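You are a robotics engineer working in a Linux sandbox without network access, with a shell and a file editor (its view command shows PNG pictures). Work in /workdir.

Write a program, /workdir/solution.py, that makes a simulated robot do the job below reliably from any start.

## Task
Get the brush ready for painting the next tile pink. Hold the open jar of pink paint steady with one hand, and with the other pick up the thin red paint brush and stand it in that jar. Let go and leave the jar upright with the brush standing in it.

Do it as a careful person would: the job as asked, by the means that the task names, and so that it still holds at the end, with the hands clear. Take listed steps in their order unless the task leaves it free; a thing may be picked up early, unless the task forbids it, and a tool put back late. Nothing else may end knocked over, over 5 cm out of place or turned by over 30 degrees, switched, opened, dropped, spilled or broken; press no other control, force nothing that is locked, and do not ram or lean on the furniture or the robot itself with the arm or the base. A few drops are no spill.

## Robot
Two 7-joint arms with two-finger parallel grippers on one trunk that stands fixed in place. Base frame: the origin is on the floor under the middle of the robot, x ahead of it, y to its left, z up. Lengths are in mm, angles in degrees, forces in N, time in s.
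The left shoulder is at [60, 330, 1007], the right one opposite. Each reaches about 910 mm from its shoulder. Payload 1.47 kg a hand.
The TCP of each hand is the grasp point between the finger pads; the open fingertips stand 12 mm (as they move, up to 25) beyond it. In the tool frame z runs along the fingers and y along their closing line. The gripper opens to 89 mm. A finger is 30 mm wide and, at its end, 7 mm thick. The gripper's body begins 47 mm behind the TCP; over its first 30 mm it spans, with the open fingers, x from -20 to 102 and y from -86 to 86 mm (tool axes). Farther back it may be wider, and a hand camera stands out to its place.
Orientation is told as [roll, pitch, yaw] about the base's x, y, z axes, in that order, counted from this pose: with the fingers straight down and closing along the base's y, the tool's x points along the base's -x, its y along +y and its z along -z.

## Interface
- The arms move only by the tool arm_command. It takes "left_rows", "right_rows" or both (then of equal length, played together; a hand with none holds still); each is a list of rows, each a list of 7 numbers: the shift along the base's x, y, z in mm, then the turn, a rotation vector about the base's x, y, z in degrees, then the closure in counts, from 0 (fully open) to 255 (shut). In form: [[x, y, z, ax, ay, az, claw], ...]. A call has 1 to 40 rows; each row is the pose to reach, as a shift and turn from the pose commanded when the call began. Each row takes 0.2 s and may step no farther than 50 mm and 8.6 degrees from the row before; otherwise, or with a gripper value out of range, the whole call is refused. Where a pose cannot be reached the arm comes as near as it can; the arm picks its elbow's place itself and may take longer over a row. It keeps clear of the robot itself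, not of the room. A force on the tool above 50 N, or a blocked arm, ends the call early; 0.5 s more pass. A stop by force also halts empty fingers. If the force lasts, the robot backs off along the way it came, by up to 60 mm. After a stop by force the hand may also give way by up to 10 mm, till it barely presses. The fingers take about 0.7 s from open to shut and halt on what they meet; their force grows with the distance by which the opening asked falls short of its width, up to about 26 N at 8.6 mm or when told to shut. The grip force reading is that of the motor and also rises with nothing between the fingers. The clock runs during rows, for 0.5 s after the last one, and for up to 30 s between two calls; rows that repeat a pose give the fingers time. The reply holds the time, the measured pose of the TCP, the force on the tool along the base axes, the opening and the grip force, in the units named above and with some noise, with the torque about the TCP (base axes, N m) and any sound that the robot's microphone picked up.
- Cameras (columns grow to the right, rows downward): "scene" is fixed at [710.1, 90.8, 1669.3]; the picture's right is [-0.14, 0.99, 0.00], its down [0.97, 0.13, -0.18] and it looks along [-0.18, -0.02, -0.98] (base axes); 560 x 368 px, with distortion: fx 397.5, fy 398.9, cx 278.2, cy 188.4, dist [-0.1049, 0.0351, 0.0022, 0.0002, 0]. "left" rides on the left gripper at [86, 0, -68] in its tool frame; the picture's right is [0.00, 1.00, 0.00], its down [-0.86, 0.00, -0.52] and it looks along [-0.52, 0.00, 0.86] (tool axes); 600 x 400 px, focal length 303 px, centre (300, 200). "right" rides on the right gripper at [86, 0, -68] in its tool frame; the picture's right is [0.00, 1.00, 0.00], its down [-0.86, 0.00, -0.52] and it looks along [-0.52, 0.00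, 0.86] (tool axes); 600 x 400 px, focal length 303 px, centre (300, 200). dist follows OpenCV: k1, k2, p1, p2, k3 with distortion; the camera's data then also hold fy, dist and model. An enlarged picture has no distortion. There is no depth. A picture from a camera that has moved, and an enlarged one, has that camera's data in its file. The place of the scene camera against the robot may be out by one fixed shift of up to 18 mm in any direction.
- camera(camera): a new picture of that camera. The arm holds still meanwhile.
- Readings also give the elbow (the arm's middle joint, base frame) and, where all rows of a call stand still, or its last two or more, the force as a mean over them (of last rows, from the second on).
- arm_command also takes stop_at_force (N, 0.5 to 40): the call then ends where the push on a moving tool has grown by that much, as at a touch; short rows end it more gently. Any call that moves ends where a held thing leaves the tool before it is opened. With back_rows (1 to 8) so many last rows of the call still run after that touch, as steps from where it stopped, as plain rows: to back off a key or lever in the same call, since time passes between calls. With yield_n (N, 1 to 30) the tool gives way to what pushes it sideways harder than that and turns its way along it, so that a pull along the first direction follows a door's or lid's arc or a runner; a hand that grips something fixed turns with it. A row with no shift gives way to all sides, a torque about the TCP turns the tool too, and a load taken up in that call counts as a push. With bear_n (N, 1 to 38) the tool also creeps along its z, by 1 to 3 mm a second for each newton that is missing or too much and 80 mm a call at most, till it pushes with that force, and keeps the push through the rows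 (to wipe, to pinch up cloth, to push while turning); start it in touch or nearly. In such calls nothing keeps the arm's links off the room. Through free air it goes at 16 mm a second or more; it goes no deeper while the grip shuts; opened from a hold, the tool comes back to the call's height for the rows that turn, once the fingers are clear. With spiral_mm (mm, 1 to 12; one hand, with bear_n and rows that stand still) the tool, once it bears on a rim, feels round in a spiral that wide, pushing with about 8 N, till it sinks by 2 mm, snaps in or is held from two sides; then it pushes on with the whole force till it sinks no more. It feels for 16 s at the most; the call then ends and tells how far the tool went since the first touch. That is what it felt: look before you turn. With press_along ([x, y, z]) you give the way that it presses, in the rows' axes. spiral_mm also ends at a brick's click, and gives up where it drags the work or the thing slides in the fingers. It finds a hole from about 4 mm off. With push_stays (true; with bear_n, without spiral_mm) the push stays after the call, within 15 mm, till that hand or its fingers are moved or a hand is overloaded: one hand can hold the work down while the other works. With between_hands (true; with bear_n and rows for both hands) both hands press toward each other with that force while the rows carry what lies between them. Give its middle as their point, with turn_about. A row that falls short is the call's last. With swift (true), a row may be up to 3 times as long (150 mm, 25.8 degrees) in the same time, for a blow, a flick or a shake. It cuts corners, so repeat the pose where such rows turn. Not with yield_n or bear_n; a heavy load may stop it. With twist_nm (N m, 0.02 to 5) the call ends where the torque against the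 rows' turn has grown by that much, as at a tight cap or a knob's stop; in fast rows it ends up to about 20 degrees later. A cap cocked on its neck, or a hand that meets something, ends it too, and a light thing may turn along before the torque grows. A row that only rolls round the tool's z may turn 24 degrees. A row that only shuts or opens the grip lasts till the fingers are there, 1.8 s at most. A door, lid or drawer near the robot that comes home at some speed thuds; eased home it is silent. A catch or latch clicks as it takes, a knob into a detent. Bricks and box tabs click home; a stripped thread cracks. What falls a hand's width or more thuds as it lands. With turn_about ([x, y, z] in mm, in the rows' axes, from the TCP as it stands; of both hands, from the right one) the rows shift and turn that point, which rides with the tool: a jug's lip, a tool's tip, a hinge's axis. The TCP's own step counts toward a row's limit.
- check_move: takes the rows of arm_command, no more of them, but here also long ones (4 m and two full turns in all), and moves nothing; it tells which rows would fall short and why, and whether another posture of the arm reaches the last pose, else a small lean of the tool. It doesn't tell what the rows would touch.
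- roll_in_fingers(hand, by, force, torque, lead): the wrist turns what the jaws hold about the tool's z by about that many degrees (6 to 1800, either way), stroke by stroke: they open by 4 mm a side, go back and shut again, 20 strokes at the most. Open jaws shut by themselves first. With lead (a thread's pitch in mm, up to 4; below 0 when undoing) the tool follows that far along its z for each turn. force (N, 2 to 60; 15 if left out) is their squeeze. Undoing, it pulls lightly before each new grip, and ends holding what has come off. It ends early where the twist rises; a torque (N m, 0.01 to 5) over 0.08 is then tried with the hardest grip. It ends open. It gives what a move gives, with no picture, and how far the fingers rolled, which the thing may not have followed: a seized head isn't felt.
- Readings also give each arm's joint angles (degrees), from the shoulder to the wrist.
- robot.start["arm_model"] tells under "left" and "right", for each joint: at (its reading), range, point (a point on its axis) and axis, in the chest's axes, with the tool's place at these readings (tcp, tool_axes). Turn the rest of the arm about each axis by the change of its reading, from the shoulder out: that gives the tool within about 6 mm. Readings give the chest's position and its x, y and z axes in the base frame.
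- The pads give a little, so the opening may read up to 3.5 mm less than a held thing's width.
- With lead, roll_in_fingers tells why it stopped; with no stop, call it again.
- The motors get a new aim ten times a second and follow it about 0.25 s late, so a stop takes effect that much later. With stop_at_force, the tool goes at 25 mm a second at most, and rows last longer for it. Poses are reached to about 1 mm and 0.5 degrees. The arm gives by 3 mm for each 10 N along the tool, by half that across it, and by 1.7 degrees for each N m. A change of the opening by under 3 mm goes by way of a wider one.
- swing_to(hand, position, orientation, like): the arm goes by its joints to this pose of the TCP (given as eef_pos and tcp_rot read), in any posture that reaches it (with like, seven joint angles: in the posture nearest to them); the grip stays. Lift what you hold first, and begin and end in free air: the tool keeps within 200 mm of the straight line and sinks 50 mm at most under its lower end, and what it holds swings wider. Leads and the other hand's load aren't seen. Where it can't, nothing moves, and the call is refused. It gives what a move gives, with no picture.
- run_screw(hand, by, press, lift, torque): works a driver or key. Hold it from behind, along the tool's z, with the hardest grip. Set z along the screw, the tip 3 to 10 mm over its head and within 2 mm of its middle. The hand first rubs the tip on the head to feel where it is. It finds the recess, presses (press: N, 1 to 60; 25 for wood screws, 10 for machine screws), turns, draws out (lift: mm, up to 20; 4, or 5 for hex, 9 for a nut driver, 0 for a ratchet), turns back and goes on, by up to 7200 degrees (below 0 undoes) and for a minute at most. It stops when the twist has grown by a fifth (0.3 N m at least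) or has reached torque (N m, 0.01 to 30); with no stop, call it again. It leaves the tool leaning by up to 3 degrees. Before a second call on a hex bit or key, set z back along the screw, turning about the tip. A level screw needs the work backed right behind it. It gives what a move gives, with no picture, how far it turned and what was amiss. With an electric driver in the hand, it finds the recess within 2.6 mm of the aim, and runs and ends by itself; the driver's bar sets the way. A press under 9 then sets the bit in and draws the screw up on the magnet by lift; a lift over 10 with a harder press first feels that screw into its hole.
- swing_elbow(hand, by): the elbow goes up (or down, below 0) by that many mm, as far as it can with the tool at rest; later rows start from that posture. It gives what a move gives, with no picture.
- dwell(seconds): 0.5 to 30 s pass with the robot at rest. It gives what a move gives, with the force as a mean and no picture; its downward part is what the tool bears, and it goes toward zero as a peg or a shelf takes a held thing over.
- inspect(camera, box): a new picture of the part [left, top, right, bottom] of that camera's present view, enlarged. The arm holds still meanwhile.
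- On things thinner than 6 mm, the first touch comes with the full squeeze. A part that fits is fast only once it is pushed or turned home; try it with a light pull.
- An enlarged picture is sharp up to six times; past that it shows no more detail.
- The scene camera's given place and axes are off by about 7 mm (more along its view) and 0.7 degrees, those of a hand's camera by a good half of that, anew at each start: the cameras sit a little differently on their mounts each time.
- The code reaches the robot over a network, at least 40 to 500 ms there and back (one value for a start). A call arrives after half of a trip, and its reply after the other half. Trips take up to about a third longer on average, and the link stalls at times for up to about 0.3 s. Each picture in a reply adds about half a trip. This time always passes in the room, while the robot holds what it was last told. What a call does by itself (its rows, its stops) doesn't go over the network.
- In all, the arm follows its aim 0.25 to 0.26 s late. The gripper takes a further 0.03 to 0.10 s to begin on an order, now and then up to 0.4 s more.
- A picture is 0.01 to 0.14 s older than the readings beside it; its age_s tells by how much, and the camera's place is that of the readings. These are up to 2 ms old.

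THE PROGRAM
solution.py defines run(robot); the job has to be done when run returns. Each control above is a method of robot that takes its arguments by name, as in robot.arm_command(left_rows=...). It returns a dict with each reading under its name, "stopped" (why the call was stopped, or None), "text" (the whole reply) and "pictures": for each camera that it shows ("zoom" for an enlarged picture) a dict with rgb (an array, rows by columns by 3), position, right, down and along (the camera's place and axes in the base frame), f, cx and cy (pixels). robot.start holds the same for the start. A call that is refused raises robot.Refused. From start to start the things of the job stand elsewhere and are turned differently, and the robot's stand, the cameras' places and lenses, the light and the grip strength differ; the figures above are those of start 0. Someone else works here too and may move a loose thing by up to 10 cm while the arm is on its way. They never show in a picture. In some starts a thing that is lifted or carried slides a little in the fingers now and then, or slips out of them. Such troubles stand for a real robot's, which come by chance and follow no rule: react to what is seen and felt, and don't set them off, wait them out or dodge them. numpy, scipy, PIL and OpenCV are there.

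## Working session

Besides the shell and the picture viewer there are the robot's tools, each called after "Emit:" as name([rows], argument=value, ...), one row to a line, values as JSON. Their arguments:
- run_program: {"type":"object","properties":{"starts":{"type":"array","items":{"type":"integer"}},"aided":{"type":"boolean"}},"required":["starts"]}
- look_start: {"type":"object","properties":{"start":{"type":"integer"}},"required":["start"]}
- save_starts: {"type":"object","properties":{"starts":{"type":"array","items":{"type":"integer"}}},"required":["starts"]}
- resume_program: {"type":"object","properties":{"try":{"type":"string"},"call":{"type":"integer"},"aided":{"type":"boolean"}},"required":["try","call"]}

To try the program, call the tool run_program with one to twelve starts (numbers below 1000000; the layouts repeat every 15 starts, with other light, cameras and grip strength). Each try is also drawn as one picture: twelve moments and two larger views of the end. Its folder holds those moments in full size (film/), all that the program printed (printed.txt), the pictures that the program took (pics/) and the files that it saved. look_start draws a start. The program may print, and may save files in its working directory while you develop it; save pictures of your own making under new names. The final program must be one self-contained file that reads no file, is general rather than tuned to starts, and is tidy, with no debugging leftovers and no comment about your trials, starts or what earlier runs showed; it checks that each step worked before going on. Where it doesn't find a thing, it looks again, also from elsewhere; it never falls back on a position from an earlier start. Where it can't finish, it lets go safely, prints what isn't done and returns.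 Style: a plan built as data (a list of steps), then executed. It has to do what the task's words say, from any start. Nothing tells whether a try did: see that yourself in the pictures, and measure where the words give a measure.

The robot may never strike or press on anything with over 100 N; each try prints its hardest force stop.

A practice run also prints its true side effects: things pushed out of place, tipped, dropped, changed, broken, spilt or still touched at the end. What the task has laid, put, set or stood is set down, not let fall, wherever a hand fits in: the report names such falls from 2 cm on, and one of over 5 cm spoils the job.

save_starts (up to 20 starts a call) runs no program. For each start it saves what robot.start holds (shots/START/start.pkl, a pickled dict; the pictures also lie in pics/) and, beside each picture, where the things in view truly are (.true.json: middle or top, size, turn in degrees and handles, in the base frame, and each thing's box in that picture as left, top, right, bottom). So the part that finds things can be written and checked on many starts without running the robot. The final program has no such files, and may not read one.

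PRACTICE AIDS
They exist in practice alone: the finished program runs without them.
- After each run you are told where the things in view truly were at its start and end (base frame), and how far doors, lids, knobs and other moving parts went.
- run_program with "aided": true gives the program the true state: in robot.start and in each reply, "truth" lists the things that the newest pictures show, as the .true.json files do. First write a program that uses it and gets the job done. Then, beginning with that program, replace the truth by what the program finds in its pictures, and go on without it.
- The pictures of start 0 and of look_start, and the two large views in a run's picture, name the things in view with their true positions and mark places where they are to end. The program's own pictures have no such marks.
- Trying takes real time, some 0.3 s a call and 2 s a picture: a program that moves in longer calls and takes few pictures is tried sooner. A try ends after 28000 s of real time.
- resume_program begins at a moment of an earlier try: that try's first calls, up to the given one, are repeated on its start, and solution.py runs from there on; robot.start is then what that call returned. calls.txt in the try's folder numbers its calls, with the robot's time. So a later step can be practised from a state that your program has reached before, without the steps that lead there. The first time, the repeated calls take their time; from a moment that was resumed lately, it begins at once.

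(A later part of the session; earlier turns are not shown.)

Emit:
run_program(starts=[58,59,60,61,62,63,64,65], aided=true)

```text
start 58: the program ran to its end; ended at 122 s after 83 calls; force stops 0; side effects: none; picture: runs/011_start58/film.png
truly, at the start (base frame, mm): paint jar middle [750.0, 88.0, 756.0], turned 84.0 degrees; fine paint brush middle [545.0, -126.0, 723.0], turned -43.0 degrees; sanding disc middle [540.0, -235.0, 720.0], turned -135.0 degrees; spray bottle button middle [629.0, -399.0, 861.0], slid to -0.0 (shut 0.0, open 4.0); folding palette middle [592.0, -172.0, 728.0], turned -135.0 degrees; spray head middle [629.0, -399.0, 788.0], turned -115.0 degrees; flat paint brush middle [610.0, -273.0, 737.0], turned -70.0 degrees; palette lid middle [665.0, -246.0, 725.0], turned to 180.0 degrees (shut 0.0, open 180.0); spray bottle middle [629.0, -399.0, 780.0], turned -115.0 degrees; marker middle [652.0, -344.0, 729.0], turned -48.0 degrees; round paint brush middle [717.0, -223.0, 736.0], turned 97.0 degrees; marker cap middle [706.0, -296.0, 730.0], turned -48.0 degrees
truly, at the end (base frame, mm): paint jar middle [749.0, 87.0, 756.0], turned 84.0 degrees; fine paint brush middle [730.0, 65.0, 815.0], turned 139.0 degrees; paint pot cap middle [803.0, 18.0, 763.0], turned 19.0 degrees; paint pot cap middle [826.0, 44.0, 763.0], turned 10.0 degrees; bear dish middle [724.0, -27.0, 736.0], turned -139.0 degrees; paint pot middle [803.0, 18.0, 746.0], turned 19.0 degrees; paint pot middle [826.0, 44.0, 746.0], turned 10.0 degrees; paint pot cap middle [851.0, 23.0, 763.0], turned 1.0 degrees; folding palette middle [592.0, -172.0, 728.0], turned -135.0 degrees; piglet tile middle [759.0, -133.0, 730.0],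 turned -143.0 degrees; panda tile middle [804.0, -38.0, 730.0], turned -137.0 degrees; bubble wrap middle [897.0, 180.0, 724.0], its own corners [[921.0, 230.0, 739.0], [857.0, 154.0, 735.0], [876.0, 131.0, 738.0], [939.0, 206.0, 735.0]], 90% lying open; cutting mat middle [746.0, -159.0, 721.0], turned -135.0 degrees; paint pot cap middle [876.0, 1.0, 763.0], turned -8.0 degrees; paint pot middle [876.0, 1.0, 746.0], turned -8.0 degrees; round paint brush middle [717.0, -224.0, 736.0], turned 97.0 degrees
truly, parts that move: spray bottle button slides from 0 (shut) to 4 (open) mm: -0 at the start, -0 to -0 on the way, -0 at the end; palette lid turns from 0 (shut) to 180 (open) degrees: 180 at the start, 180 to 180 on the way, 180 at the end
SLIDE 11 4 5
SHIFT [9.4 7.1 0. ]
Could not stand the brush in the jar: the right hand met something on its way
Could not stand the brush in the jar: the right hand met something on its way
Done: the brush stands in the upright jar and both hands are clear.

start 59: the program ran to its end; ended at 140 s after 86 calls; force stops 0; side effects: brush red is still touched; picture: runs/011_start59/film.png
truly, at the start (base frame, mm): paint jar middle [764.0, 172.0, 756.0], turned -103.0 degrees; fine paint brush middle [545.0, -55.0, 723.0], turned -43.0 degrees; sanding disc middle [540.0, -165.0, 720.0], turned -135.0 degrees; folding palette middle [592.0, -101.0, 728.0], turned -135.0 degrees; spray bottle button middle [629.0, -329.0, 861.0], slid to -0.0 (shut 0.0, open 4.0); flat paint brush middle [610.0, -202.0, 737.0], turned -70.0 degrees; spray head middle [629.0, -329.0, 788.0], turned -115.0 degrees; palette lid middle [665.0, -175.0, 725.0], turned to 180.0 degrees (shut 0.0, open 180.0); spray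 bottle middle [629.0, -329.0, 780.0], turned -115.0 degrees; round paint brush middle [717.0, -153.0, 736.0], turned 97.0 degrees; marker middle [652.0, -273.0, 729.0], turned -48.0 degrees; marker cap middle [706.0, -225.0, 730.0], turned -48.0 degrees; bear dish middle [724.0, 43.0, 736.0], turned -139.0 degrees; cutting mat middle [746.0, -88.0, 721.0], turned -135.0 degrees; piglet tile middle [759.0, -63.0, 730.0], turned -143.0 degrees; paint tube middle [690.0, -292.0, 729.0], turned -98.0 degrees
truly, at the end (base frame, mm): paint jar middle [765.0, 175.0, 756.0], turned -103.0 degrees; fine paint brush middle [749.0, 133.0, 902.0], turned 127.0 degrees; paint pot cap middle [803.0, 89.0, 763.0], turned 19.0 degrees; paint pot cap middle [826.0, 115.0, 763.0], turned 10.0 degrees; paint pot middle [803.0, 89.0, 746.0], turned 19.0 degrees; bear dish middle [724.0, 43.0, 736.0], turned -139.0 degrees; paint pot cap middle [851.0, 93.0, 763.0], turned 1.0 degrees; paint pot middle [826.0, 115.0, 746.0], turned 10.0 degrees; panda tile middle [804.0, 33.0, 730.0], turned -137.0 degrees; paint pot cap middle [876.0, 72.0, 763.0], turned -8.0 degrees; paint pot middle [851.0, 93.0, 746.0], turned 1.0 degrees; paint pot middle [876.0, 72.0, 746.0], turned -8.0 degrees; paint pot cap middle [900.0, 50.0, 763.0], turned -17.0 degrees; bubble wrap middle [897.0, 251.0, 724.0], its own corners [[921.0, 300.0, 739.0], [857.0, 224.0, 735.0], [876.0, 201.0, 738.0], [939.0, 277.0, 735.0]], 90% lying open; piglet tile middle [759.0, -63.0, 730.0], turned -143.0 degrees; paint pot rack middle [876.0, 48.0, 733.0], turned -131.0 degrees
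truly, parts that move: spray bottle button slides from 0 (shut) to 4 (open) mm: -0 at the start, -0 to -0 on the way, -0 at the end; palette lid turns from 0 (shut) to 180 (open) degrees: 180 at the start, 180 to 180 on the way, 180 at the end
SLIDE 14 -7 4
SHIFT [-48.2 -55.4   0. ]
Could not pick up the brush: the brush is not seen where it lay
Could not stand the brush in the jar: the right hand met something on its way
Could not stand the brush in the jar: the right hand fell short of its goal
Could not stand the brush in the jar: the right hand fell short of its goal
Could not stand the brush in the jar: the right hand fell short of its goal
Could not stand the brush in the jar: the right hand fell short of its goal
While letting go: the right hand fell short of its goal
Not done: stand the brush in the jar; let go of the brush; let go of the jar; see the brush stand in the upright jar

start 60: the program ran to its end; ended at 124 s after 87 calls; force stops 0; side effects: none; picture: runs/011_start60/film.png
truly, at the start (base frame, mm): paint jar middle [783.0, 194.0, 754.0], turned 128.0 degrees; fine paint brush middle [545.0, -55.0, 723.0], turned -43.0 degrees; sanding disc middle [540.0, -165.0, 720.0], turned -135.0 degrees; folding palette middle [592.0, -102.0, 728.0], turned -135.0 degrees; spray bottle button middle [629.0, -329.0, 861.0], slid to -0.0 (shut 0.0, open 4.0); flat paint brush middle [610.0, -202.0, 737.0], turned -70.0 degrees; spray head middle [629.0, -329.0, 788.0], turned -115.0 degrees; palette lid middle [665.0, -175.0, 725.0], turned to 180.0 degrees (shut 0.0, open 180.0); spray bottle middle [629.0, -329.0, 780.0], turned -115.0 degrees; round paint brush middle [717.0, -153.0, 736.0], turned 97.0 degrees; marker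 middle [652.0, -273.0, 729.0], turned -48.0 degrees; marker cap middle [706.0, -225.0, 730.0], turned -48.0 degrees; bear dish middle [724.0, 43.0, 736.0], turned -139.0 degrees; cutting mat middle [746.0, -88.0, 721.0], turned -135.0 degrees; piglet tile middle [759.0, -63.0, 730.0], turned -143.0 degrees; paint tube middle [690.0, -292.0, 729.0], turned -98.0 degrees
truly, at the end (base frame, mm): paint jar middle [783.0, 194.0, 754.0], turned 128.0 degrees; fine paint brush middle [767.0, 169.0, 813.0], turned 137.0 degrees; bear dish middle [724.0, 43.0, 736.0], turned -140.0 degrees; paint pot cap middle [803.0, 89.0, 763.0], turned 19.0 degrees; paint pot cap middle [826.0, 115.0, 763.0], turned 10.0 degrees; paint pot middle [826.0, 115.0, 746.0], turned 10.0 degrees; paint pot middle [803.0, 89.0, 746.0], turned 19.0 degrees; panda tile middle [804.0, 33.0, 730.0], turned -137.0 degrees; bubble wrap middle [897.0, 250.0, 724.0], its own corners [[921.0, 300.0, 739.0], [857.0, 224.0, 735.0], [876.0, 201.0, 738.0], [939.0, 277.0, 735.0]], 90% lying open; piglet tile middle [759.0, -63.0, 730.0], turned -143.0 degrees; paint pot cap middle [851.0, 93.0, 763.0], turned 1.0 degrees; folding palette middle [592.0, -102.0, 728.0], turned -135.0 degrees; cutting mat middle [746.0, -88.0, 721.0], turned -135.0 degrees; paint pot cap middle [876.0, 71.0, 763.0], turned -8.0 degrees; paint pot middle [876.0, 71.0, 746.0], turned -8.0 degrees; cow tile middle [854.0, -8.0, 730.0], turned -147.0 degrees
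truly, parts that move: spray bottle button slides from 0 (shut) to 4 (open) mm: -0 at the start, -0 to -0 on the way, -0 at the end; palette lid turns from 0 (shut) to 180 (open) degrees: 180 at the start, 180 to 180 on the way, 180 at the end
SLIDE -6 -15 3
SHIFT [-20.6 -13.2   0. ]
Could not pick up the brush: the brush is not seen where it lay
Done: the brush stands in the upright jar and both hands are clear.

start 61: the program ran to its end; ended at 167 s after 117 calls; force stops 0; side effects: none; picture: runs/011_start61/film.png
truly, at the start (base frame, mm): paint jar middle [779.0, 120.0, 754.0], turned -119.0 degrees; fine paint brush middle [545.0, -126.0, 723.0], turned -43.0 degrees; spray bottle button middle [629.0, -399.0, 861.0], slid to -0.0 (shut 0.0, open 4.0); spray head middle [629.0, -399.0, 788.0], turned -115.0 degrees; sanding disc middle [540.0, -235.0, 720.0], turned -135.0 degrees; folding palette middle [592.0, -172.0, 728.0], turned -135.0 degrees; flat paint brush middle [610.0, -273.0, 737.0], turned -70.0 degrees; spray bottle middle [629.0, -399.0, 780.0], turned -115.0 degrees; palette lid middle [665.0, -246.0, 725.0], turned to 180.0 degrees (shut 0.0, open 180.0); marker middle [652.0, -344.0, 729.0], turned -48.0 degrees; round paint brush middle [717.0, -223.0, 736.0], turned 97.0 degrees; marker cap middle [706.0, -296.0, 730.0], turned -48.0 degrees; paint tube middle [690.0, -362.0, 729.0], turned -98.0 degrees
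truly, at the end (base frame, mm): paint jar middle [779.0, 120.0, 754.0], turned -119.0 degrees; fine paint brush middle [763.0, 95.0, 813.0], turned 131.0 degrees; paint pot cap middle [826.0, 44.0, 763.0], turned 10.0 degrees; paint pot cap middle [803.0, 18.0, 763.0], turned 19.0 degrees; paint pot middle [826.0, 44.0, 746.0], turned 10.0 degrees; bear dish middle [724.0, -27.0, 736.0], turned -139.0 degrees; paint pot middle [803.0, 18.0, 746.0], turned 19.0 degrees; bubble wrap middle [897.0, 180.0, 724.0], its own corners [[921.0, 230.0, 739.0], [857.0, 154.0, 735.0], [876.0, 131.0, 738.0], [939.0, 206.0, 735.0]], 90% lying open; paint pot cap middle [851.0, 23.0, 763.0], turned 1.0 degrees; paint pot middle [851.0, 23.0, 746.0], turned 1.0 degrees; panda tile middle [804.0, -38.0, 730.0], turned -137.0 degrees; piglet tile middle [759.0, -133.0, 730.0], turned -143.0 degrees; paint pot cap middle [876.0, 1.0, 763.0], turned -8.0 degrees; paint pot middle [876.0, 1.0, 746.0], turned -8.0 degrees; folding palette middle [592.0, -172.0, 728.0], turned -135.0 degrees; cutting mat middle [746.0, -159.0, 721.0], turned -135.0 degrees
truly, parts that move: spray bottle button slides from 0 (shut) to 4 (open) mm: -0 at the start, -0 to -0 on the way, -0 at the end; palette lid turns from 0 (shut) to 180 (open) degrees: 180 at the start, 180 to 180 on the way, 180 at the end
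SLIDE 7 -10 3
SHIFT [-49.2  -4.4   0. ]
Could not pick up the brush: the brush is not seen where it lay
Could not stand the brush in the jar: the right hand met something on its way
Done: the brush stands in the upright jar and both hands are clear.

start 62: the program ran to its end; ended at 129 s after 87 calls; force stops 0; side effects: none; picture: runs/011_start62/film.png
truly, at the start (base frame, mm): paint jar middle [805.0, 128.0, 756.0], turned -84.0 degrees; fine paint brush middle [545.0, -126.0, 723.0], turned -43.0 degrees; sanding disc middle [540.0, -235.0, 720.0], turned -135.0 degrees; folding palette middle [592.0, -172.0, 728.0], turned -135.0 degrees; flat paint brush middle [610.0, -273.0, 737.0], turned -70.0 degrees; spray bottle button middle [629.0, -400.0, 861.0], slid to -0.0 (shut 0.0, open 4.0); spray head middle [629.0, -400.0, 788.0], turned -115.0 degrees; palette lid middle [665.0, -246.0, 725.0], turned to 180.0 degrees (shut 0.0, open 180.0); spray bottle middle [629.0, -400.0, 780.0], turned -115.0 degrees; round paint brush middle [717.0, -224.0, 736.0], turned 97.0 degrees; marker middle [652.0, -344.0, 729.0], turned -48.0 degrees; bear dish middle [724.0, -28.0, 736.0], turned -139.0 degrees; marker cap middle [706.0, -296.0, 730.0], turned -48.0 degrees; cutting mat middle [746.0, -159.0, 721.0], turned -135.0 degrees; piglet tile middle [759.0, -134.0, 730.0], turned -143.0 degrees; paint tube middle [690.0, -362.0, 729.0], turned -98.0 degrees
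truly, at the end (base frame, mm): paint jar middle [806.0, 128.0, 756.0], turned -84.0 degrees; fine paint brush middle [791.0, 106.0, 815.0], turned 127.0 degrees; bear dish middle [724.0, -28.0, 736.0], turned -139.0 degrees; paint pot cap middle [803.0, 18.0, 763.0], turned 19.0 degrees; paint pot cap middle [826.0, 44.0, 763.0], turned 10.0 degrees; paint pot middle [803.0, 18.0, 746.0], turned 19.0 degrees; paint pot middle [826.0, 44.0, 746.0], turned 10.0 degrees; bubble wrap middle [897.0, 180.0, 724.0], its own corners [[921.0, 229.0, 739.0], [857.0, 153.0, 735.0], [876.0, 131.0, 738.0], [939.0, 206.0, 735.0]], 90% lying open; panda tile middle [804.0, -38.0, 730.0], turned -137.0 degrees; paint pot cap middle [851.0, 22.0, 763.0], turned 1.0 degrees; piglet tile middle [759.0, -134.0, 730.0], turned -143.0 degrees; paint pot cap middle [876.0, 1.0, 763.0], turned -8.0 degrees; folding palette middle [592.0, -172.0, 728.0], turned -135.0 degrees; cutting mat middle [746.0, -159.0, 721.0], turned -135.0 degrees; paint pot middle [876.0, 1.0, 746.0], turned -8.0 degrees; cow tile middle [854.0, -79.0, 730.0], turned -147.0 degrees
truly, parts that move: spray bottle button slides from 0 (shut) to 4 (open) mm: -0 at the start, -0 to -0 on the way, -0 at the end; palette lid turns from 0 (shut) to 180 (open) degrees: 180 at the start, 180 to 180 on the way, 180 at the end
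SLIDE -9 -11 2
SHIFT [-52.2 -36.9   0. ]
Could not pick up the brush: the brush is not seen where it lay
Done: the brush stands in the upright jar and both hands are clear.

start 63: the program ran to its end; ended at 178 s after 103 calls; force stops 0; side effects: none; picture: runs/011_start63/film.png
truly, at the start (base frame, mm): paint jar middle [809.0, 135.0, 754.0], turned -147.0 degrees; fine paint brush middle [545.0, -126.0, 723.0], turned -43.0 degrees; sanding disc middle [540.0, -235.0, 720.0], turned -135.0 degrees; folding palette middle [592.0, -172.0, 728.0], turned -135.0 degrees; spray bottle button middle [629.0, -399.0, 861.0], slid to -0.0 (shut 0.0, open 4.0); flat paint brush middle [610.0, -273.0, 737.0], turned -70.0 degrees; spray head middle [629.0, -399.0, 788.0], turned -115.0 degrees; palette lid middle [665.0, -246.0, 725.0], turned to 180.0 degrees (shut 0.0, open 180.0); spray bottle middle [629.0, -399.0, 780.0], turned -115.0 degrees; round paint brush middle [717.0, -223.0, 736.0], turned 97.0 degrees; marker middle [652.0, -344.0, 729.0], turned -48.0 degrees; marker cap middle [706.0, -296.0, 730.0], turned -48.0 degrees; bear dish middle [724.0, -27.0, 736.0], turned -139.0 degrees; cutting mat middle [746.0, -159.0, 721.0], turned -135.0 degrees; piglet tile middle [759.0, -133.0, 730.0], turned -143.0 degrees
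truly, at the end (base frame, mm): paint jar middle [809.0, 135.0, 754.0], turned -147.0 degrees; fine paint brush middle [793.0, 110.0, 814.0], turned 134.0 degrees; paint pot cap middle [803.0, 18.0, 763.0], turned 19.0 degrees; paint pot cap middle [826.0, 44.0, 763.0], turned 10.0 degrees; bear dish middle [724.0, -27.0, 736.0], turned -139.0 degrees; paint pot middle [826.0, 44.0, 746.0], turned 10.0 degrees; bubble wrap middle [897.0, 180.0, 724.0], its own corners [[921.0, 230.0, 739.0], [857.0, 154.0, 735.0], [876.0, 131.0, 738.0], [939.0, 206.0, 735.0]], 90% lying open; paint pot middle [803.0, 18.0, 746.0], turned 19.0 degrees; paint pot cap middle [851.0, 23.0, 763.0], turned 1.0 degrees; panda tile middle [804.0, -38.0, 730.0], turned -137.0 degrees; paint pot cap middle [876.0, 1.0, 763.0], turned -8.0 degrees; piglet tile middle [759.0, -133.0, 730.0], turned -143.0 degrees; paint pot middle [876.0, 1.0, 746.0], turned -8.0 degrees; paint pot cap middle [900.0, -21.0, 763.0], turned -17.0 degrees; paint pot rack middle [876.0, -23.0, 733.0], turned -131.0 degrees; cutting mat middle [746.0, -159.0, 721.0], turned -135.0 degrees
truly, parts that move: spray bottle button slides from 0 (shut) to 4 (open) mm: -0 at the start, -0 to -0 on the way, -0 at the end; palette lid turns from 0 (shut) to 180 (open) degrees: 180 at the start, 180 to 180 on the way, 180 at the end
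SLIDE 10 -9 5
SHIFT [-40.1   1.2   0. ]
Could not pick up the brush: the brush is not seen where it lay
Could not stand the brush in the jar: the right hand met something on its way
Done: the brush stands in the upright jar and both hands are clear.

start 64: the program ran to its end; ended at 137 s after 87 calls; force stops 0; side effects: none; picture: runs/011_start64/film.png
truly, at the start (base frame, mm): paint jar middle [796.0, 125.0, 756.0], turned -40.0 degrees; fine paint brush middle [545.0, -126.0, 723.0], turned -43.0 degrees; spray bottle button middle [629.0, -399.0, 861.0], slid to -0.0 (shut 0.0, open 4.0); sanding disc middle [540.0, -235.0, 720.0], turned -135.0 degrees; spray head middle [629.0, -399.0, 788.0], turned -115.0 degrees; folding palette middle [592.0, -172.0, 728.0], turned -135.0 degrees; flat paint brush middle [610.0, -273.0, 737.0], turned -70.0 degrees; spray bottle middle [629.0, -399.0, 780.0], turned -115.0 degrees; palette lid middle [665.0, -246.0, 725.0], turned to 180.0 degrees (shut 0.0, open 180.0); marker middle [652.0, -344.0, 729.0], turned -48.0 degrees; round paint brush middle [717.0, -223.0, 736.0], turned 97.0 degrees; marker cap middle [706.0, -296.0, 730.0], turned -48.0 degrees
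truly, at the end (base frame, mm): paint jar middle [799.0, 128.0, 756.0], turned -39.0 degrees; fine paint brush middle [787.0, 103.0, 815.0], turned 119.0 degrees; paint pot cap middle [803.0, 18.0, 763.0], turned 19.0 degrees; bear dish middle [724.0, -27.0, 736.0], turned -139.0 degrees; paint pot cap middle [826.0, 44.0, 763.0], turned 10.0 degrees; paint pot middle [803.0, 18.0, 746.0], turned 19.0 degrees; paint pot middle [826.0, 44.0, 746.0], turned 10.0 degrees; bubble wrap middle [897.0, 180.0, 724.0], its own corners [[921.0, 230.0, 739.0], [857.0, 154.0, 735.0], [876.0, 131.0, 738.0], [939.0, 206.0, 735.0]], 90% lying open; paint pot cap middle [851.0, 23.0, 763.0], turned 1.0 degrees; panda tile middle [804.0, -38.0, 730.0], turned -137.0 degrees; paint pot cap middle [876.0, 1.0, 763.0], turned -8.0 degrees; piglet tile middle [759.0, -133.0, 730.0], turned -143.0 degrees; paint pot middle [876.0, 1.0, 746.0], turned -8.0 degrees; cutting mat middle [746.0, -159.0, 721.0], turned -135.0 degrees; paint pot cap middle [900.0, -21.0, 763.0], turned -17.0 degrees; paint pot rack middle [876.0, -23.0, 733.0], turned -131.0 degrees
truly, parts that move: spray bottle button slides from 0 (shut) to 4 (open) mm: -0 at the start, -0 to -0 on the way, -0 at the end; palette lid turns from 0 (shut) to 180 (open) degrees: 180 at the start, 180 to 180 on the way, 180 at the end
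SLIDE 12 16 6
SHIFT [ 10.8 -58.6   0. ]
Could not pick up the brush: the brush is not seen where it lay
Done: the brush stands in the upright jar and both hands are clear.

start 65: the program ran to its end; ended at 160 s after 112 calls; force stops 0; side effects: none; picture: runs/011_start65/film.png
truly, at the start (base frame, mm): paint jar middle [738.0, 78.0, 754.0], turned 169.0 degrees; fine paint brush middle [510.0, -161.0, 723.0], turned -43.0 degrees; folding palette middle [556.0, -208.0, 728.0], turned -135.0 degrees; sanding disc middle [504.0, -271.0, 720.0], turned -135.0 degrees; spray bottle button middle [594.0, -435.0, 861.0], slid to -0.0 (shut 0.0, open 4.0); flat paint brush middle [575.0, -308.0, 737.0], turned -70.0 degrees; spray head middle [594.0, -435.0, 788.0], turned -115.0 degrees; palette lid middle [630.0, -281.0, 725.0], turned to 180.0 degrees (shut 0.0, open 180.0); round paint brush middle [682.0, -259.0, 736.0], turned 97.0 degrees; bear dish middle [688.0, -63.0, 736.0], turned -139.0 degrees; spray bottle middle [594.0, -435.0, 780.0], turned -115.0 degrees; piglet tile middle [723.0, -169.0, 730.0], turned -143.0 degrees; cutting mat middle [711.0, -194.0, 721.0], turned -135.0 degrees; marker middle [616.0, -379.0, 729.0], turned -48.0 degrees; marker cap middle [671.0, -331.0, 730.0], turned -48.0 degrees
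truly, at the end (base frame, mm): paint jar middle [739.0, 79.0, 754.0], turned 170.0 degrees; fine paint brush middle [725.0, 53.0, 813.0], turned 127.0 degrees; bear dish middle [688.0, -63.0, 736.0], turned -139.0 degrees; paint pot cap middle [768.0, -18.0, 763.0], turned 19.0 degrees; paint pot cap middle [791.0, 9.0, 763.0], turned 10.0 degrees; paint pot middle [768.0, -18.0, 746.0], turned 19.0 degrees; paint pot middle [791.0, 9.0, 746.0], turned 10.0 degrees; folding palette middle [556.0, -208.0, 728.0], turned -135.0 degrees; panda tile middle [768.0, -73.0, 730.0], turned -137.0 degrees; bubble wrap middle [862.0, 144.0, 724.0], its own corners [[885.0, 194.0, 739.0], [822.0, 118.0, 735.0], [840.0, 95.0, 738.0], [904.0, 170.0, 735.0]], 90% lying open; piglet tile middle [723.0, -169.0, 730.0], turned -143.0 degrees; paint pot cap middle [816.0, -13.0, 763.0], turned 1.0 degrees; cutting mat middle [711.0, -194.0, 721.0], turned -135.0 degrees; paint pot cap middle [840.0, -35.0, 763.0], turned -8.0 degrees; paint pot middle [840.0, -35.0, 746.0], turned -8.0 degrees; round paint brush middle [682.0, -259.0, 736.0], turned 97.0 degrees
truly, parts that move: spray bottle button slides from 0 (shut) to 4 (open) mm: -0 at the start, -0 to -0 on the way, -0 at the end; palette lid turns from 0 (shut) to 180 (open) degrees: 180 at the start, 180 to 180 on the way, 180 at the end
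SLIDE -8 -5 1
SHIFT [28.5  0.3  0. ]
Could not pick up the brush: the brush is not seen where it lay
Done: the brush stands in the upright jar and both hands are clear.
```

```bash
cd /workdir && for s in 59; do echo == $s; awk '/>> carry_brush/{p=1} p' runs/011_start$s/log.txt | grep -v '^>>' | cut -c1-260; done
```

```text
== 59
61 check_move right_rows=24x[166.1 176.1 151.2 -95.8 -87.9  90.4 255. ] every row is in reach
62 arm_command right_rows=24x[ 86.4 -26.3 133.9 -83.5 -76.4  78.7 255. ] | t 101.8 [588.3, -128.8, 916.8] F [-0.3, -0.6, -0.7] gap 4.9 q [ -4  18   6 127 -79 -28 -93] 
63 arm_command right_rows=6x[  5.5   3.3  18.5 -12.4 -11.4  11.8 255. ] | t 103.8 [593.1, -125.5, 935.2] F [-0.3, -0.1, 0.0] gap 4.9 q [  -2   15    4  126  -80  -27 -110] 
64 camera camera=right ('p', [765.0, 175.0, 756.0], -103.0, 3) ('f', [626.0, -93.0, 882.0], 127.0, 156)
<< check_grip mouth [764.8 175.5 790.6] brush [624.2 -94.6 883.8] hdg 62.0 tilt 156.3 held [ 62.5   0.9 154.7] [49.  1. 87.] JERR [-0.2  0.5  0.1] BERR [-1.8 -1.6  1.8]
65 arm_command right_rows=10x[ 74.8 108.   28.7  -0.9   2.    0.4 255. ] | t 106.8 [667.2, -18.8, 965.4] F [-0.2, -0.6, -1.1] gap 4.9 q [  27   34  -16   81 -122  -31  -47] 
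66 camera camera=right ('p', [765.0, 175.0, 756.0], -103.0, 3) ('f', [698.0, 14.0, 910.0], 127.0, 157)
<< check_grip mouth [764.8 175.5 790.6] brush [696.2  11.9 912.4] hdg 66.0 tilt 157.9 held [ 62.9   1.1 154.7] [50.  1. 87.] JERR [-0.2  0.5  0.1] BERR [-1.8 -2.1  2.4]
SLIDE [ 87.4   1.  127.8] [68.6  0.7 72.7]
67 arm_command right_rows=11x[ 53.6 132.  -12.2   6.3 -11.7  -3.4 255. ] | t 110.2 [719.4, 113.2, 949.0] F [0.0, 0.6, 0.0] gap 4.9 q [  29   48   -4   66 -112  -10  -54] 
68 camera camera=right ('p', [766.0, 175.0, 756.0], -103.0, 3) ('f', [763.0, 148.0, 905.0], 126.0, 146)
<< check_grip mouth [764.8 175.5 790.6] brush [749.7 138.2 917.2] hdg 60.5 tilt 155.3 held [ 74.9   1.4 127.4] [64.  1. 77.] JERR [-1.2  0.5  0.1] BERR [-13.3  -9.8  12.2]
<< carry_brush mouth [764.8 175.5 790.6] brush [749.7 138.2 917.2] hdg 60.5 tilt 155.3 held [ 74.9   1.4 127.4] [64.  1. 77.] JERR [-1.2  0.5  0.1] BERR [-13.3  -9.8  12.2]
69 arm_command right_rows=4x[  0.9   2.3 -25.7  -1.7   2.7   1.  255. ] stop_at_force=3.0 | t 112.9 [720.2, 115.2, 924.9] F [-0.1, -0.9, -0.1] gap 4.9 q [  39   55  -24   59 -105  -21  -47] 
70 camera camera=right ('p', [766.0, 175.0, 756.0], -103.0, 3) ('f', [761.0, 150.0, 878.0], 126.0, 149)
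71 camera camera=left ('p', [766.0, 175.0, 756.0], -103.0, 3) ('f', [761.0, 150.0, 878.0], 126.0, 149)
<< check_grip mouth [764.8 175.5 790.6] brush [761.9 150.  878.3] hdg 51.9 tilt 149.1 held [ 62.1   1.1 158.9] [49.  1. 87.] JERR [-1.2  0.5  0.1] BERR [ 0.9 -0.   0.3]
72 arm_command right_rows=5x[ -1.4  -2.9  -9.5  -4.7   8.9   2.5 255. ] stop_at_force=3.0 | t 115.0 [721.3, 112.1, 921.2] F [-0.3, 0.2, -1.0] gap 4.9 q [  41   71  -53   32 -103  -40  -19] stopped in row 3 (right hand): the force on the tool changed by as much
74 arm_command right_rows=10x[ -8.4 -13.1  30.4   0.    0.    0.  255. ] | t 120.0 [713.1, 97.9, 951.4] F [-0.2, -0.2, 0.3] gap 4.9 q [  44   61  -45   47 -106  -38  -28] 
!! stand_brush Setback('the right hand met something on its way')
<< stand_brush mouth [764.8 175.5 790.6] brush [761.9 150.  878.3] hdg 51.9 tilt 149.1 held [ 62.1   1.1 158.9] [49.  1. 87.] JERR [-1.2  0.5  0.1] BERR [ 0.9 -0.   0.3]
75 arm_command right_rows=4x[  4.2  10.4  -5.4  -3.    5.1   1.8 255. ] stop_at_force=3.0 | t 121.4 [714.0, 100.2, 950.3] F [-0.3, 0.5, 0.6] gap 4.9 q [ 40  70 -59  30 -99 -46 -17] 
76 arm_command right_rows=4x[ -0.8  -1.3   3.2   0.    0.    0.  255. ] | t 122.9 [712.5, 99.6, 953.9] F [-0.2, -0.2, -0.4] gap 4.9 q [ 42  68 -58  34 -99 -46 -20] 
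!! stand_brush Setback('the right hand fell short of its goal')
<< stand_brush mouth [764.8 175.5 790.6] brush [761.9 150.  878.3] hdg 51.9 tilt 149.1 held [ 62.1   1.1 158.9] [49.  1. 87.] JERR [-1.2  0.5  0.1] BERR [ 0.9 -0.   0.3]
77 arm_command right_rows=4x[  0.8   1.3  -3.2   0.    0.    0.  255. ] stop_at_force=3.0 | t 124.4 [713.2, 101.0, 950.8] F [0.2, -0.6, -0.3] gap 4.9 q [ 40  70 -61  29 -98 -47 -16] 
78 arm_command right_rows=4x[ -0.7  -1.2   2.8   0.    0.    0.  255. ] | t 126.0 [712.9, 99.5, 953.0] F [0.3, 0.0, -0.2] gap 4.9 q [ 41  69 -61  32 -97 -47 -18] 
!! stand_brush Setback('the right hand fell short of its goal')
<< stand_brush mouth [764.8 175.5 790.6] brush [761.9 150.  878.3] hdg 51.9 tilt 149.1 held [ 62.1   1.1 158.9] [49.  1. 87.] JERR [-1.2  0.5  0.1] BERR [ 0.9 -0.   0.3]
79 arm_command right_rows=4x[  0.7   1.2  -2.8   0.    0.    0.  255. ] stop_at_force=3.0 | t 127.5 [713.2, 101.0, 950.9] F [-0.4, 0.1, -0.2] gap 4.9 q [ 41  71 -63  29 -96 -48 -17] 
80 arm_command right_rows=4x[ -0.6  -1.1   2.6   0.    0.    0.  255. ] | t 129.1 [713.3, 99.3, 953.4] F [-0.5, -1.0, -0.5] gap 4.9 q [ 41  70 -63  30 -96 -48 -17] 
!! stand_brush Setback('the right hand fell short of its goal')
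<< stand_brush mouth [764.8 175.5 790.6] brush [761.9 150.  878.3] hdg 51.9 tilt 149.1 held [ 62.1   1.1 158.9] [49.  1. 87.] JERR [-1.2  0.5  0.1] BERR [ 0.9 -0.   0.3]
81 arm_command right_rows=4x[  0.6   1.1  -2.6   0.    0.    0.  255. ] stop_at_force=3.0 | t 130.7 [713.1, 100.3, 949.1] F [0.2, -0.5, 0.1] gap 4.9 q [ 43  69 -61  35 -95 -46 -21] 
82 arm_command right_rows=4x[ -1.1  -1.8   4.4   0.    0.    0.  255. ] | t 132.4 [713.6, 98.9, 953.5] F [-1.0, 0.3, -0.7] gap 4.9 q [ 42  71 -67  31 -92 -49 -18] 
!! stand_brush Setback('the right hand fell short of its goal')
<< stand_brush mouth [764.8 175.5 790.6] brush [761.9 150.  878.3] hdg 51.9 tilt 149.1 held [ 62.1   1.1 158.9] [49.  1. 87.] JERR [-1.2  0.5  0.1] BERR [ 0.9 -0.   0.3]
83 arm_command right_rows=4x[  0.    0.    3.1   0.    0.    0.  255. ] | t 133.3 [713.6, 98.9, 953.6] F [0.7, 0.2, -0.1] gap 4.9 q [ 42  71 -67  31 -92 -49 -18] 
!! lay_brush_down Setback('the right hand fell short of its goal')
<< lay_brush_down mouth [764.8 175.5 790.6] brush [761.9 150.  878.3] hdg 51.9 tilt 149.1 held [ 62.1   1.1 158.9] [49.  1. 87.] JERR [-1.2  0.5  0.1] BERR [ 0.9 -0.   0.3]
84 arm_command left_rows=3x[  0.   0.   0.   0.   0.   0. 105.] | t 134.8 [759.1, 179.3, 772.4] F [-0.3, 0.4, -0.4] gap 51.8 q [-24  81  33  90 -47 -48 -14] 
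85 arm_command left_rows=3x[ 0.  0.  0.  0.  0.  0. 43.] | t 136.3 [759.1, 179.3, 772.4] F [-0.3, -0.5, -0.5] gap 73.8 q [-24  81  33  90 -47 -48 -14] 
86 arm_command left_rows=15x[-108.    68.8   72.6    0.     0.     0.    43. ] | t 140.1 [651.6, 247.7, 843.8] F [-0.1, 0.6, 0.5] gap 73.8 q [-37  58  30 124 -47 -60 -16] 
<< release_jar mouth [764.8 175.5 790.6] brush [761.9 150.  878.3] hdg 51.9 tilt 149.1 held [ 62.1   1.1 158.9] [49.  1. 87.] JERR [-1.2  0.5  0.1] BERR [ 0.9 -0.   0.3]
```

```bash
cd /workdir && for s in 58 60 61 62 63 64 65; do echo == $s; head -1 runs/011_start$s/printed.txt; awk '/>> grip_brush/{p=1} p' runs/011_start$s/log.txt | grep -E '^<< check_grip|^!!|^SLIDE' | sed -E 's/mouth \[[^]]*\] //; s/JERR \[[^]]*\]//' | cut -c1-200; done
```

```text
== 58
SLIDE 11 4 5
<< check_grip brush [ 545.6 -125.7  759.7] hdg 46.2 tilt 89.5 held [ 68.3   2.4 140.1] [56.  2. 83.]  BERR [0.6 0.3 2.7]
<< check_grip brush [ 619.6 -165.1  879.3] hdg 58.7 tilt 157.6 held [ 65.7   0.3 139.9] [55.  1. 84.]  BERR [-1.4 -1.1  1.3]
<< check_grip brush [676.9 -75.8 910.5] hdg 60.5 tilt 157.7 held [ 65.7   0.5 139.9] [55.  1. 84.]  BERR [-1.1 -1.8  1.5]
<< check_grip brush [728.   53.5 910. ] hdg 61.0 tilt 157.9 held [ 65.7   0.2 139.9] [55.  0. 84.]  BERR [-1.  -1.5  1. ]
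SLIDE [ 90.6   0.3 125.4] [70.3  0.5 71.1]
<< check_grip brush [729.2  51.1 904.1] hdg 54.8 tilt 154.0 held [ 73.2   0.6 124.2] [64.  1. 76.]  BERR [-7.8 -4.9  6.1]
!! stand_brush Setback('the right hand met something on its way')
<< check_grip brush [738.2  59.7 883.8] hdg 53.5 tilt 152.3 held [ 64.2   1.2 143.1] [55.  1. 84.]  BERR [ 1.2 -0.3  0.8]
!! stand_brush Setback('the right hand met something on its way')
<< check_grip brush [729.6  55.3 892.5] hdg 62.9 tilt 157.5 held [ 63.    1.8 144. ] [54.  2. 84.]  BERR [1.6 0.3 0.5]
<< check_grip brush [730.1  59.9 859.6] hdg 61.7 tilt 157.7 held [ 62.7   2.4 144.9] [53.  2. 85.]  BERR [ 1.1 -0.1 -0.4]
== 60
SLIDE -6 -15 3
!! confirm_brush Setback('the brush is not seen where it lay')
!! grip_brush Setback('the brush is not seen where it lay')
!! pick_up_brush Setback('the brush is not seen where it lay')
<< check_grip brush [546.  -55.1 761.6] hdg 46.6 tilt 89.7 held [114.2   1.8 122.8] [78.  1. 63.]  BERR [-0.  -0.1  2.6]
<< check_grip brush [622.8 -93.3 880.9] hdg 65.0 tilt 157.3 held [110.4   2.4 123.9] [77.  1. 64.]  BERR [-1.2 -0.3  1.9]
SLIDE [ 88.7   2.2 126. ] [69.4  1.  72. ]
<< check_grip brush [711.1  30.9 895.1] hdg 79.6 tilt 162.4 held [111.1   2.5 121.4] [77.  1. 64.]  BERR [-2.9 -1.1  3.1]
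<< check_grip brush [766.6 160.9 907.9] hdg 65.7 tilt 158.0 held [111.1   2.3 121.4] [77.  1. 64.]  BERR [-3.4 -1.1  2.9]
<< check_grip brush [768.9 163.2 887.9] hdg 64.7 tilt 157.5 held [111.9   2.5 125.6] [77.  1. 64.]  BERR [-1.1  0.2 -0.1]
<< check_grip brush [769.8 167.6 859.1] hdg 67.3 tilt 158.4 held [112.4   2.2 125.3] [77.  1. 63.]  BERR [-0.2  0.6  0.1]
== 61
SLIDE 7 -10 3
!! confirm_brush Setback('the brush is not seen where it lay')
!! grip_brush Setback('the brush is not seen where it lay')
!! pick_up_brush Setback('the brush is not seen where it lay')
<< check_grip brush [ 544.8 -126.8  762.3] hdg 45.9 tilt 89.4 held [ 85.1   2.  146.3] [61.  2. 79.]  BERR [-1.2  0.2  2.3]
<< check_grip brush [ 619.1 -164.1  880.7] hdg 61.2 tilt 157.6 held [ 83.3   1.9 146.5] [61.  2. 79.]  BERR [-1.9 -1.1  0.7]
SLIDE [ 91.2   1.8 125.9] [70.5  1.5 70.9]
<< check_grip brush [707.6 -41.9 909.3] hdg 61.3 tilt 157.6 held [ 89.8   2.3 126. ] [70.  2. 71.]  BERR [-9.4 -6.9  8.3]
<< check_grip brush [762.   85.7 909. ] hdg 61.5 tilt 158.2 held [ 89.8   2.1 126. ] [70.  2. 71.]  BERR [-10.   -7.3   9. ]
<< check_grip brush [770.4  91.6 882.1] hdg 52.3 tilt 152.8 held [ 83.6   1.6 146.5] [61.  1. 79.]  BERR [-1.6 -1.4  0.1]
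!! stand_brush Setback('the right hand met something on its way')
<< check_grip brush [766.5  89.3 890.6] hdg 53.7 tilt 150.8 held [ 66.6   5.  158.2] [50.  3. 86.]  BERR [-1.5 -0.7  0.6]
<< check_grip brush [763.8  91.3 856. ] hdg 62.0 tilt 157.8 held [ 66.7   4.9 159. ] [50.  3. 86.]  BERR [-1.2 -0.7 -0. ]
== 62
SLIDE -9 -11 2
!! confirm_brush Setback('the brush is not seen where it lay')
!! grip_brush Setback('the brush is not seen where it lay')
!! pick_up_brush Setback('the brush is not seen where it lay')
<< check_grip brush [ 544.9 -124.6  759.2] hdg 46.6 tilt 89.7 held [114.6   0.8 114.8] [81.  1. 59.]  BERR [-0.1  0.4  1.2]
SLIDE [ 91.6   0.8 125.1] [71.1  0.7 70.3]
<< check_grip brush [ 613.5 -164.6  866.1] hdg 72.1 tilt 161.7 held [109.2   1.8 122.6] [77.  0. 64.]  BERR [0.5 1.4 0.1]
<< check_grip brush [727.8 -30.9 908.7] hdg 62.0 tilt 158.3 held [109.2   1.6 122.6] [77.  0. 64.]  BERR [-0.2  1.1 -0.3]
<< check_grip brush [785.7  94.  909.8] hdg 61.8 tilt 158.2 held [108.7   1.7 122.6] [77.  0. 64.]  BERR [-0.3  1.  -0.2]
<< check_grip brush [785.   94.5 890.9] hdg 66.2 tilt 160.1 held [110.9   1.6 118.5] [79.  0. 61.]  BERR [-1.   0.5  0.9]
<< check_grip brush [788.3 100.  858.8] hdg 61.9 tilt 158.3 held [111.    1.3 118.4] [79.  0. 61.]  BERR [-0.7  1.   0.8]
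== 63
SLIDE 10 -9 5
!! confirm_brush Setback('the brush is not seen where it lay')
!! grip_brush Setback('the brush is not seen where it lay')
!! pick_up_brush Setback('the brush is not seen where it lay')
<< check_grip brush [ 544.2 -125.9  758.6] hdg 45.7 tilt 89.6 held [ 77.3   3.8 149.4] [57.  3. 82.]  BERR [0.2 1.1 1.6]
<< check_grip brush [ 617.6 -166.6  881.4] hdg 60.0 tilt 157.4 held [ 74.6   5.1 149.5] [56.  3. 83.]  BERR [-1.4 -0.6  0.4]
<< check_grip brush [731.7 -26.  907.2] hdg 60.8 tilt 158.1 held [ 74.6   4.8 149.5] [56.  3. 83.]  BERR [-1.3 -0.   0.2]
<< check_grip brush [789.1  98.9 906.3] hdg 60.3 tilt 158.0 held [ 74.1   3.9 149.6] [56.  2. 83.]  BERR [-0.9 -0.1  0.3]
SLIDE [ 89.4   3.7 126. ] [69.7  2.5 71.7]
<< check_grip brush [800.6 106.  883.6] hdg 50.1 tilt 150.5 held [ 75.1   4.3 150.1] [57.  2. 82.]  BERR [-0.4  1.   0.6]
!! stand_brush Setback('the right hand met something on its way')
<< check_grip brush [791.1 101.7 890.3] hdg 61.3 tilt 156.7 held [ 72.5   6.7 151.1] [56.  4. 83.]  BERR [0.1 0.7 0.3]
<< check_grip brush [793.8 105.1 857.9] hdg 61.0 tilt 157.6 held [ 72.8   6.3 151.9] [56.  4. 83.]  BERR [-0.2  0.1 -0.1]
== 64
SLIDE 12 16 6
!! confirm_brush Setback('the brush is not seen where it lay')
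!! grip_brush Setback('the brush is not seen where it lay')
!! pick_up_brush Setback('the brush is not seen where it lay')
<< check_grip brush [ 545.3 -126.1  760.2] hdg 47.2 tilt 89.3 held [ 60.3  -0.2 132.7] [55.  0. 84.]  BERR [ 0.3 -0.1  2.2]
<< check_grip brush [ 619.3 -167.6  882.4] hdg 59.7 tilt 157.7 held [ 56.8  -0.5 131.9] [53. -0. 85.]  BERR [-1.7 -1.6  2.4]
<< check_grip brush [724.5 -34.1 908.7] hdg 61.2 tilt 158.5 held [ 56.8  -0.7 131.9] [53. -0. 85.]  BERR [-1.5 -1.1  2.7]
<< check_grip brush [780.4  93.5 909. ] hdg 61.3 tilt 158.6 held [ 57.2  -0.7 132. ] [53. -1. 84.]  BERR [-1.6 -1.5  3. ]
<< check_grip brush [782.8  96.6 886.1] hdg 61.3 tilt 157.8 held [ 57.2  -0.4 137.7] [53. -1. 85.]  BERR [0.8 0.6 0.1]
SLIDE [ 90.   -0.5 131.7] [69.5 -0.6 71.9]
<< check_grip brush [785.   94.8 875.2] hdg 50.9 tilt 150.7 held [ 62.4   0.3 134.5] [58.  0. 82.]  BERR [2.  0.8 0.2]
== 65
SLIDE -8 -5 1
!! confirm_brush Setback('the brush is not seen where it lay')
!! grip_brush Setback('the brush is not seen where it lay')
!! pick_up_brush Setback('the brush is not seen where it lay')
SLIDE [ 91.7   0.5 124.5] [71.   0.2 70.4]
<< check_grip brush [ 512.9 -159.6  757.1] hdg 46.7 tilt 93.5 held [107.3   1.5 121.9] [76.  1. 65.]  BERR [ 2.9  2.4 -0.9]
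<< check_grip brush [ 583.4 -199.9  881.1] hdg 60.6 tilt 157.2 held [103.5   1.5 122.5] [75.  1. 66.]  BERR [ 1.4  2.1 -0.9]
<< check_grip brush [666.  -82.6 908. ] hdg 62.1 tilt 158.0 held [103.5   2.1 122.4] [75.  1. 66.]  BERR [ 1.   2.4 -1. ]
<< check_grip brush [720.   45.8 907.8] hdg 62.0 tilt 158.2 held [104.    1.8 122.4] [75.  1. 66.]  BERR [ 1.   1.8 -1.2]
<< check_grip brush [718.1  44.5 891.6] hdg 68.5 tilt 160.9 held [106.7   1.4 114.7] [79.  0. 61.]  BERR [0.1 0.5 1.6]
<< check_grip brush [723.   50.9 858.1] hdg 63.1 tilt 158.7 held [107.5   1.6 114.2] [80.  0. 60.]  BERR [-0.   0.9  1.1]
```

```bash
cd /workdir && cat > solution.py <<'E'
def run(robot):
    print(robot.start['text'][:900])
    def show(r): print(r['right_eef_pos'], r['right_tcp_rot'], [round(q) for q in r['right_joint angles']], r['stopped'], r['text'][:200].replace('\n',' | '))
    show(robot.start)
    show(robot.arm_command(right_rows=[[0,0,0,0,0,0,255]]*4))
    show(robot.arm_command(right_rows=[[-10,-15,0,0,0,0,255],[-20,-30,0,0,0,0,255]]+[[-30,-45,0,0,0,0,255]]*6))
    show(robot.dwell(seconds=1))
    print(robot.check_move(right_rows=[[33,53,-4,0,0,0,255],[35,56,-35,0,0,0,255],[42,66,-80,0,0,0,255]])['text'])
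E
sed -n 72,77p runs/011_start59/calls.txt
```

```text
72 115.0 s arm_command
73 117.2 s dwell
74 120.0 s arm_command
75 121.4 s arm_command
76 122.9 s arm_command
77 124.4 s arm_command
```

Emit:
resume_program(try="011_start59", call=75, aided=true)

```text
start 59: the program ran to its end; ended at 127 s after 4 calls; force stops 0; side effects: brush red is still touched; pink jar is still touched; picture: runs/012_start59/film.png
truly, at the start (base frame, mm): paint jar middle [764.0, 172.0, 756.0], turned -103.0 degrees; fine paint brush middle [545.0, -55.0, 723.0], turned -43.0 degrees; sanding disc middle [540.0, -165.0, 720.0], turned -135.0 degrees; folding palette middle [592.0, -101.0, 728.0], turned -135.0 degrees; spray bottle button middle [629.0, -329.0, 861.0], slid to -0.0 (shut 0.0, open 4.0); flat paint brush middle [610.0, -202.0, 737.0], turned -70.0 degrees; spray head middle [629.0, -329.0, 788.0], turned -115.0 degrees; palette lid middle [665.0, -175.0, 725.0], turned to 180.0 degrees (shut 0.0, open 180.0); spray bottle middle [629.0, -329.0, 780.0], turned -115.0 degrees; round paint brush middle [717.0, -153.0, 736.0], turned 97.0 degrees; marker middle [652.0, -273.0, 729.0], turned -48.0 degrees; marker cap middle [706.0, -225.0, 730.0], turned -48.0 degrees; bear dish middle [724.0, 43.0, 736.0], turned -139.0 degrees; cutting mat middle [746.0, -88.0, 721.0], turned -135.0 degrees; piglet tile middle [759.0, -63.0, 730.0], turned -143.0 degrees; paint tube middle [690.0, -292.0, 729.0], turned -98.0 degrees
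truly, at the end (base frame, mm): paint jar middle [765.0, 175.0, 756.0], turned -103.0 degrees; fine paint brush middle [721.0, 89.0, 898.0], turned 126.0 degrees; paint pot cap middle [826.0, 115.0, 763.0], turned 10.0 degrees; paint pot middle [826.0, 115.0, 746.0], turned 10.0 degrees; paint pot cap middle [803.0, 89.0, 763.0], turned 19.0 degrees; paint pot middle [803.0, 89.0, 746.0], turned 19.0 degrees; paint pot cap middle [851.0, 93.0, 763.0], turned 1.0 degrees; paint pot middle [851.0, 93.0, 746.0], turned 1.0 degrees; bear dish middle [724.0, 43.0, 736.0], turned -139.0 degrees; panda tile middle [804.0, 33.0, 730.0], turned -137.0 degrees; paint pot cap middle [876.0, 72.0, 763.0], turned -8.0 degrees; paint pot middle [876.0, 72.0, 746.0], turned -8.0 degrees; bubble wrap middle [897.0, 251.0, 724.0], its own corners [[921.0, 300.0, 739.0], [857.0, 224.0, 735.0], [876.0, 201.0, 738.0], [939.0, 277.0, 735.0]], 90% lying open; paint pot rack middle [876.0, 48.0, 733.0], turned -131.0 degrees; paint pot cap middle [900.0, 50.0, 763.0], turned -17.0 degrees; paint pot middle [900.0, 50.0, 746.0], turned -17.0 degrees
truly, parts that move: spray bottle button slides from 0 (shut) to 4 (open) mm: -0 at the start, -0 to -0 on the way, -0 at the end; palette lid turns from 0 (shut) to 180 (open) degrees: 180 at the start, 180 to 180 on the way, 180 at the end
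time: 121.4
left_eef_pos: [758.8, 179.3, 772.3]
left_tcp_rot: [1.5, 80.1, 149.0]
left_contact_force: [-0.7, 0.7, -0.2]
left_moment: [0.02, 0.01, 0.01]
left_finger_gap: 45.2
left_grasp_force: 8.3
left_joint angles: [-23.6, 80.6, 33.2, 89.6, -46.7, -48.0, -14.3]
left_elbow: [344.7, 423.1, 1012.5]
right_eef_pos: [713.9, 100.3, 950.4]
right_tcp_rot: [21.6, -49.5, 11.6]
right_contact_force: [-0.2, 0.2, 0.1]
right_moment: [-0.01, 0.0, -0.02]
right_finger_gap: 5.5
right_grasp_force: 20.7
right_joint angles: [40.5, 69.7, -59.4, 30.4, -98.9, -46.4, -17.3]
right_elbow: [307.7, -180.0, 1086.2]
right hand out of reach, approached as far as the arm can: row 1 (row 1: the arm is stretched; short by 8.0 mm and 5.0 degrees)
right joints allow a turn about the tool's z of: [190.0, -160.0]
chest position: [-0.1, -0.0, 1006.9]
chest axes: [[1.0, 0.0, 0.0], [0.0, 1.0, 0.0], [0.0, 0.0, 1.0]]
[713.9, 100.3, 950.4] [21.6, -49.5, 11.6] [40, 70, -59, 30, -99, -46, -17] None time: 121.4 | left_eef_pos: [758.8, 179.3, 772.3] | left_tcp_rot: [1.5, 80.1, 149.0] | left_contact_force: [-0.7, 0.7, -0.2] | left_moment: [0.02, 0.01, 0.01] | left_finger_gap: 45.2 | left_grasp_force: 8.3 | left_
[713.7, 100.4, 950.3] [21.6, -49.4, 11.6] [40, 70, -59, 30, -99, -46, -17] None time: 122.9 | left_eef_pos: [758.8, 179.3, 772.3] | left_tcp_rot: [1.4, 80.1, 148.9] | left_contact_force: [1.0, 0.1, 0.0] | left_mean force: [-0.21, 0.36, -0.15] | left_moment: [0.04, -0.01, -0.02] | left_finger
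[684.5, 55.2, 949.8] [21.5, -49.4, 11.4] [44, 45, -36, 76, -99, -32, -54] None time: 125.2 | left_eef_pos: [758.8, 179.5, 772.3] | left_tcp_rot: [1.4, 80.1, 148.9] | left_contact_force: [-0.4, 0.5, -0.8] | left_mean force: [-0.3, 0.19, 0.03] | left_moment: [0.01, 0.02, 0.02] | left_finger_g
[684.5, 55.2, 949.8] [21.5, -49.4, 11.4] [44, 45, -36, 76, -99, -32, -54] None time: 127.0 | left_eef_pos: [758.8, 179.5, 772.3] | left_tcp_rot: [1.4, 80.1, 148.9] | left_contact_force: [0.2, -0.2, -0.1] | left_mean force: [0.07, -0.45, 0.0] | left_moment: [0.01, -0.01, 0.03] | left_finger_
right hand would fall short: row 1, 2, 3 (row 1: the arm is stretched; short by 7.0 mm and 0.0 degrees; another posture of the arm reaches the last pose)
```

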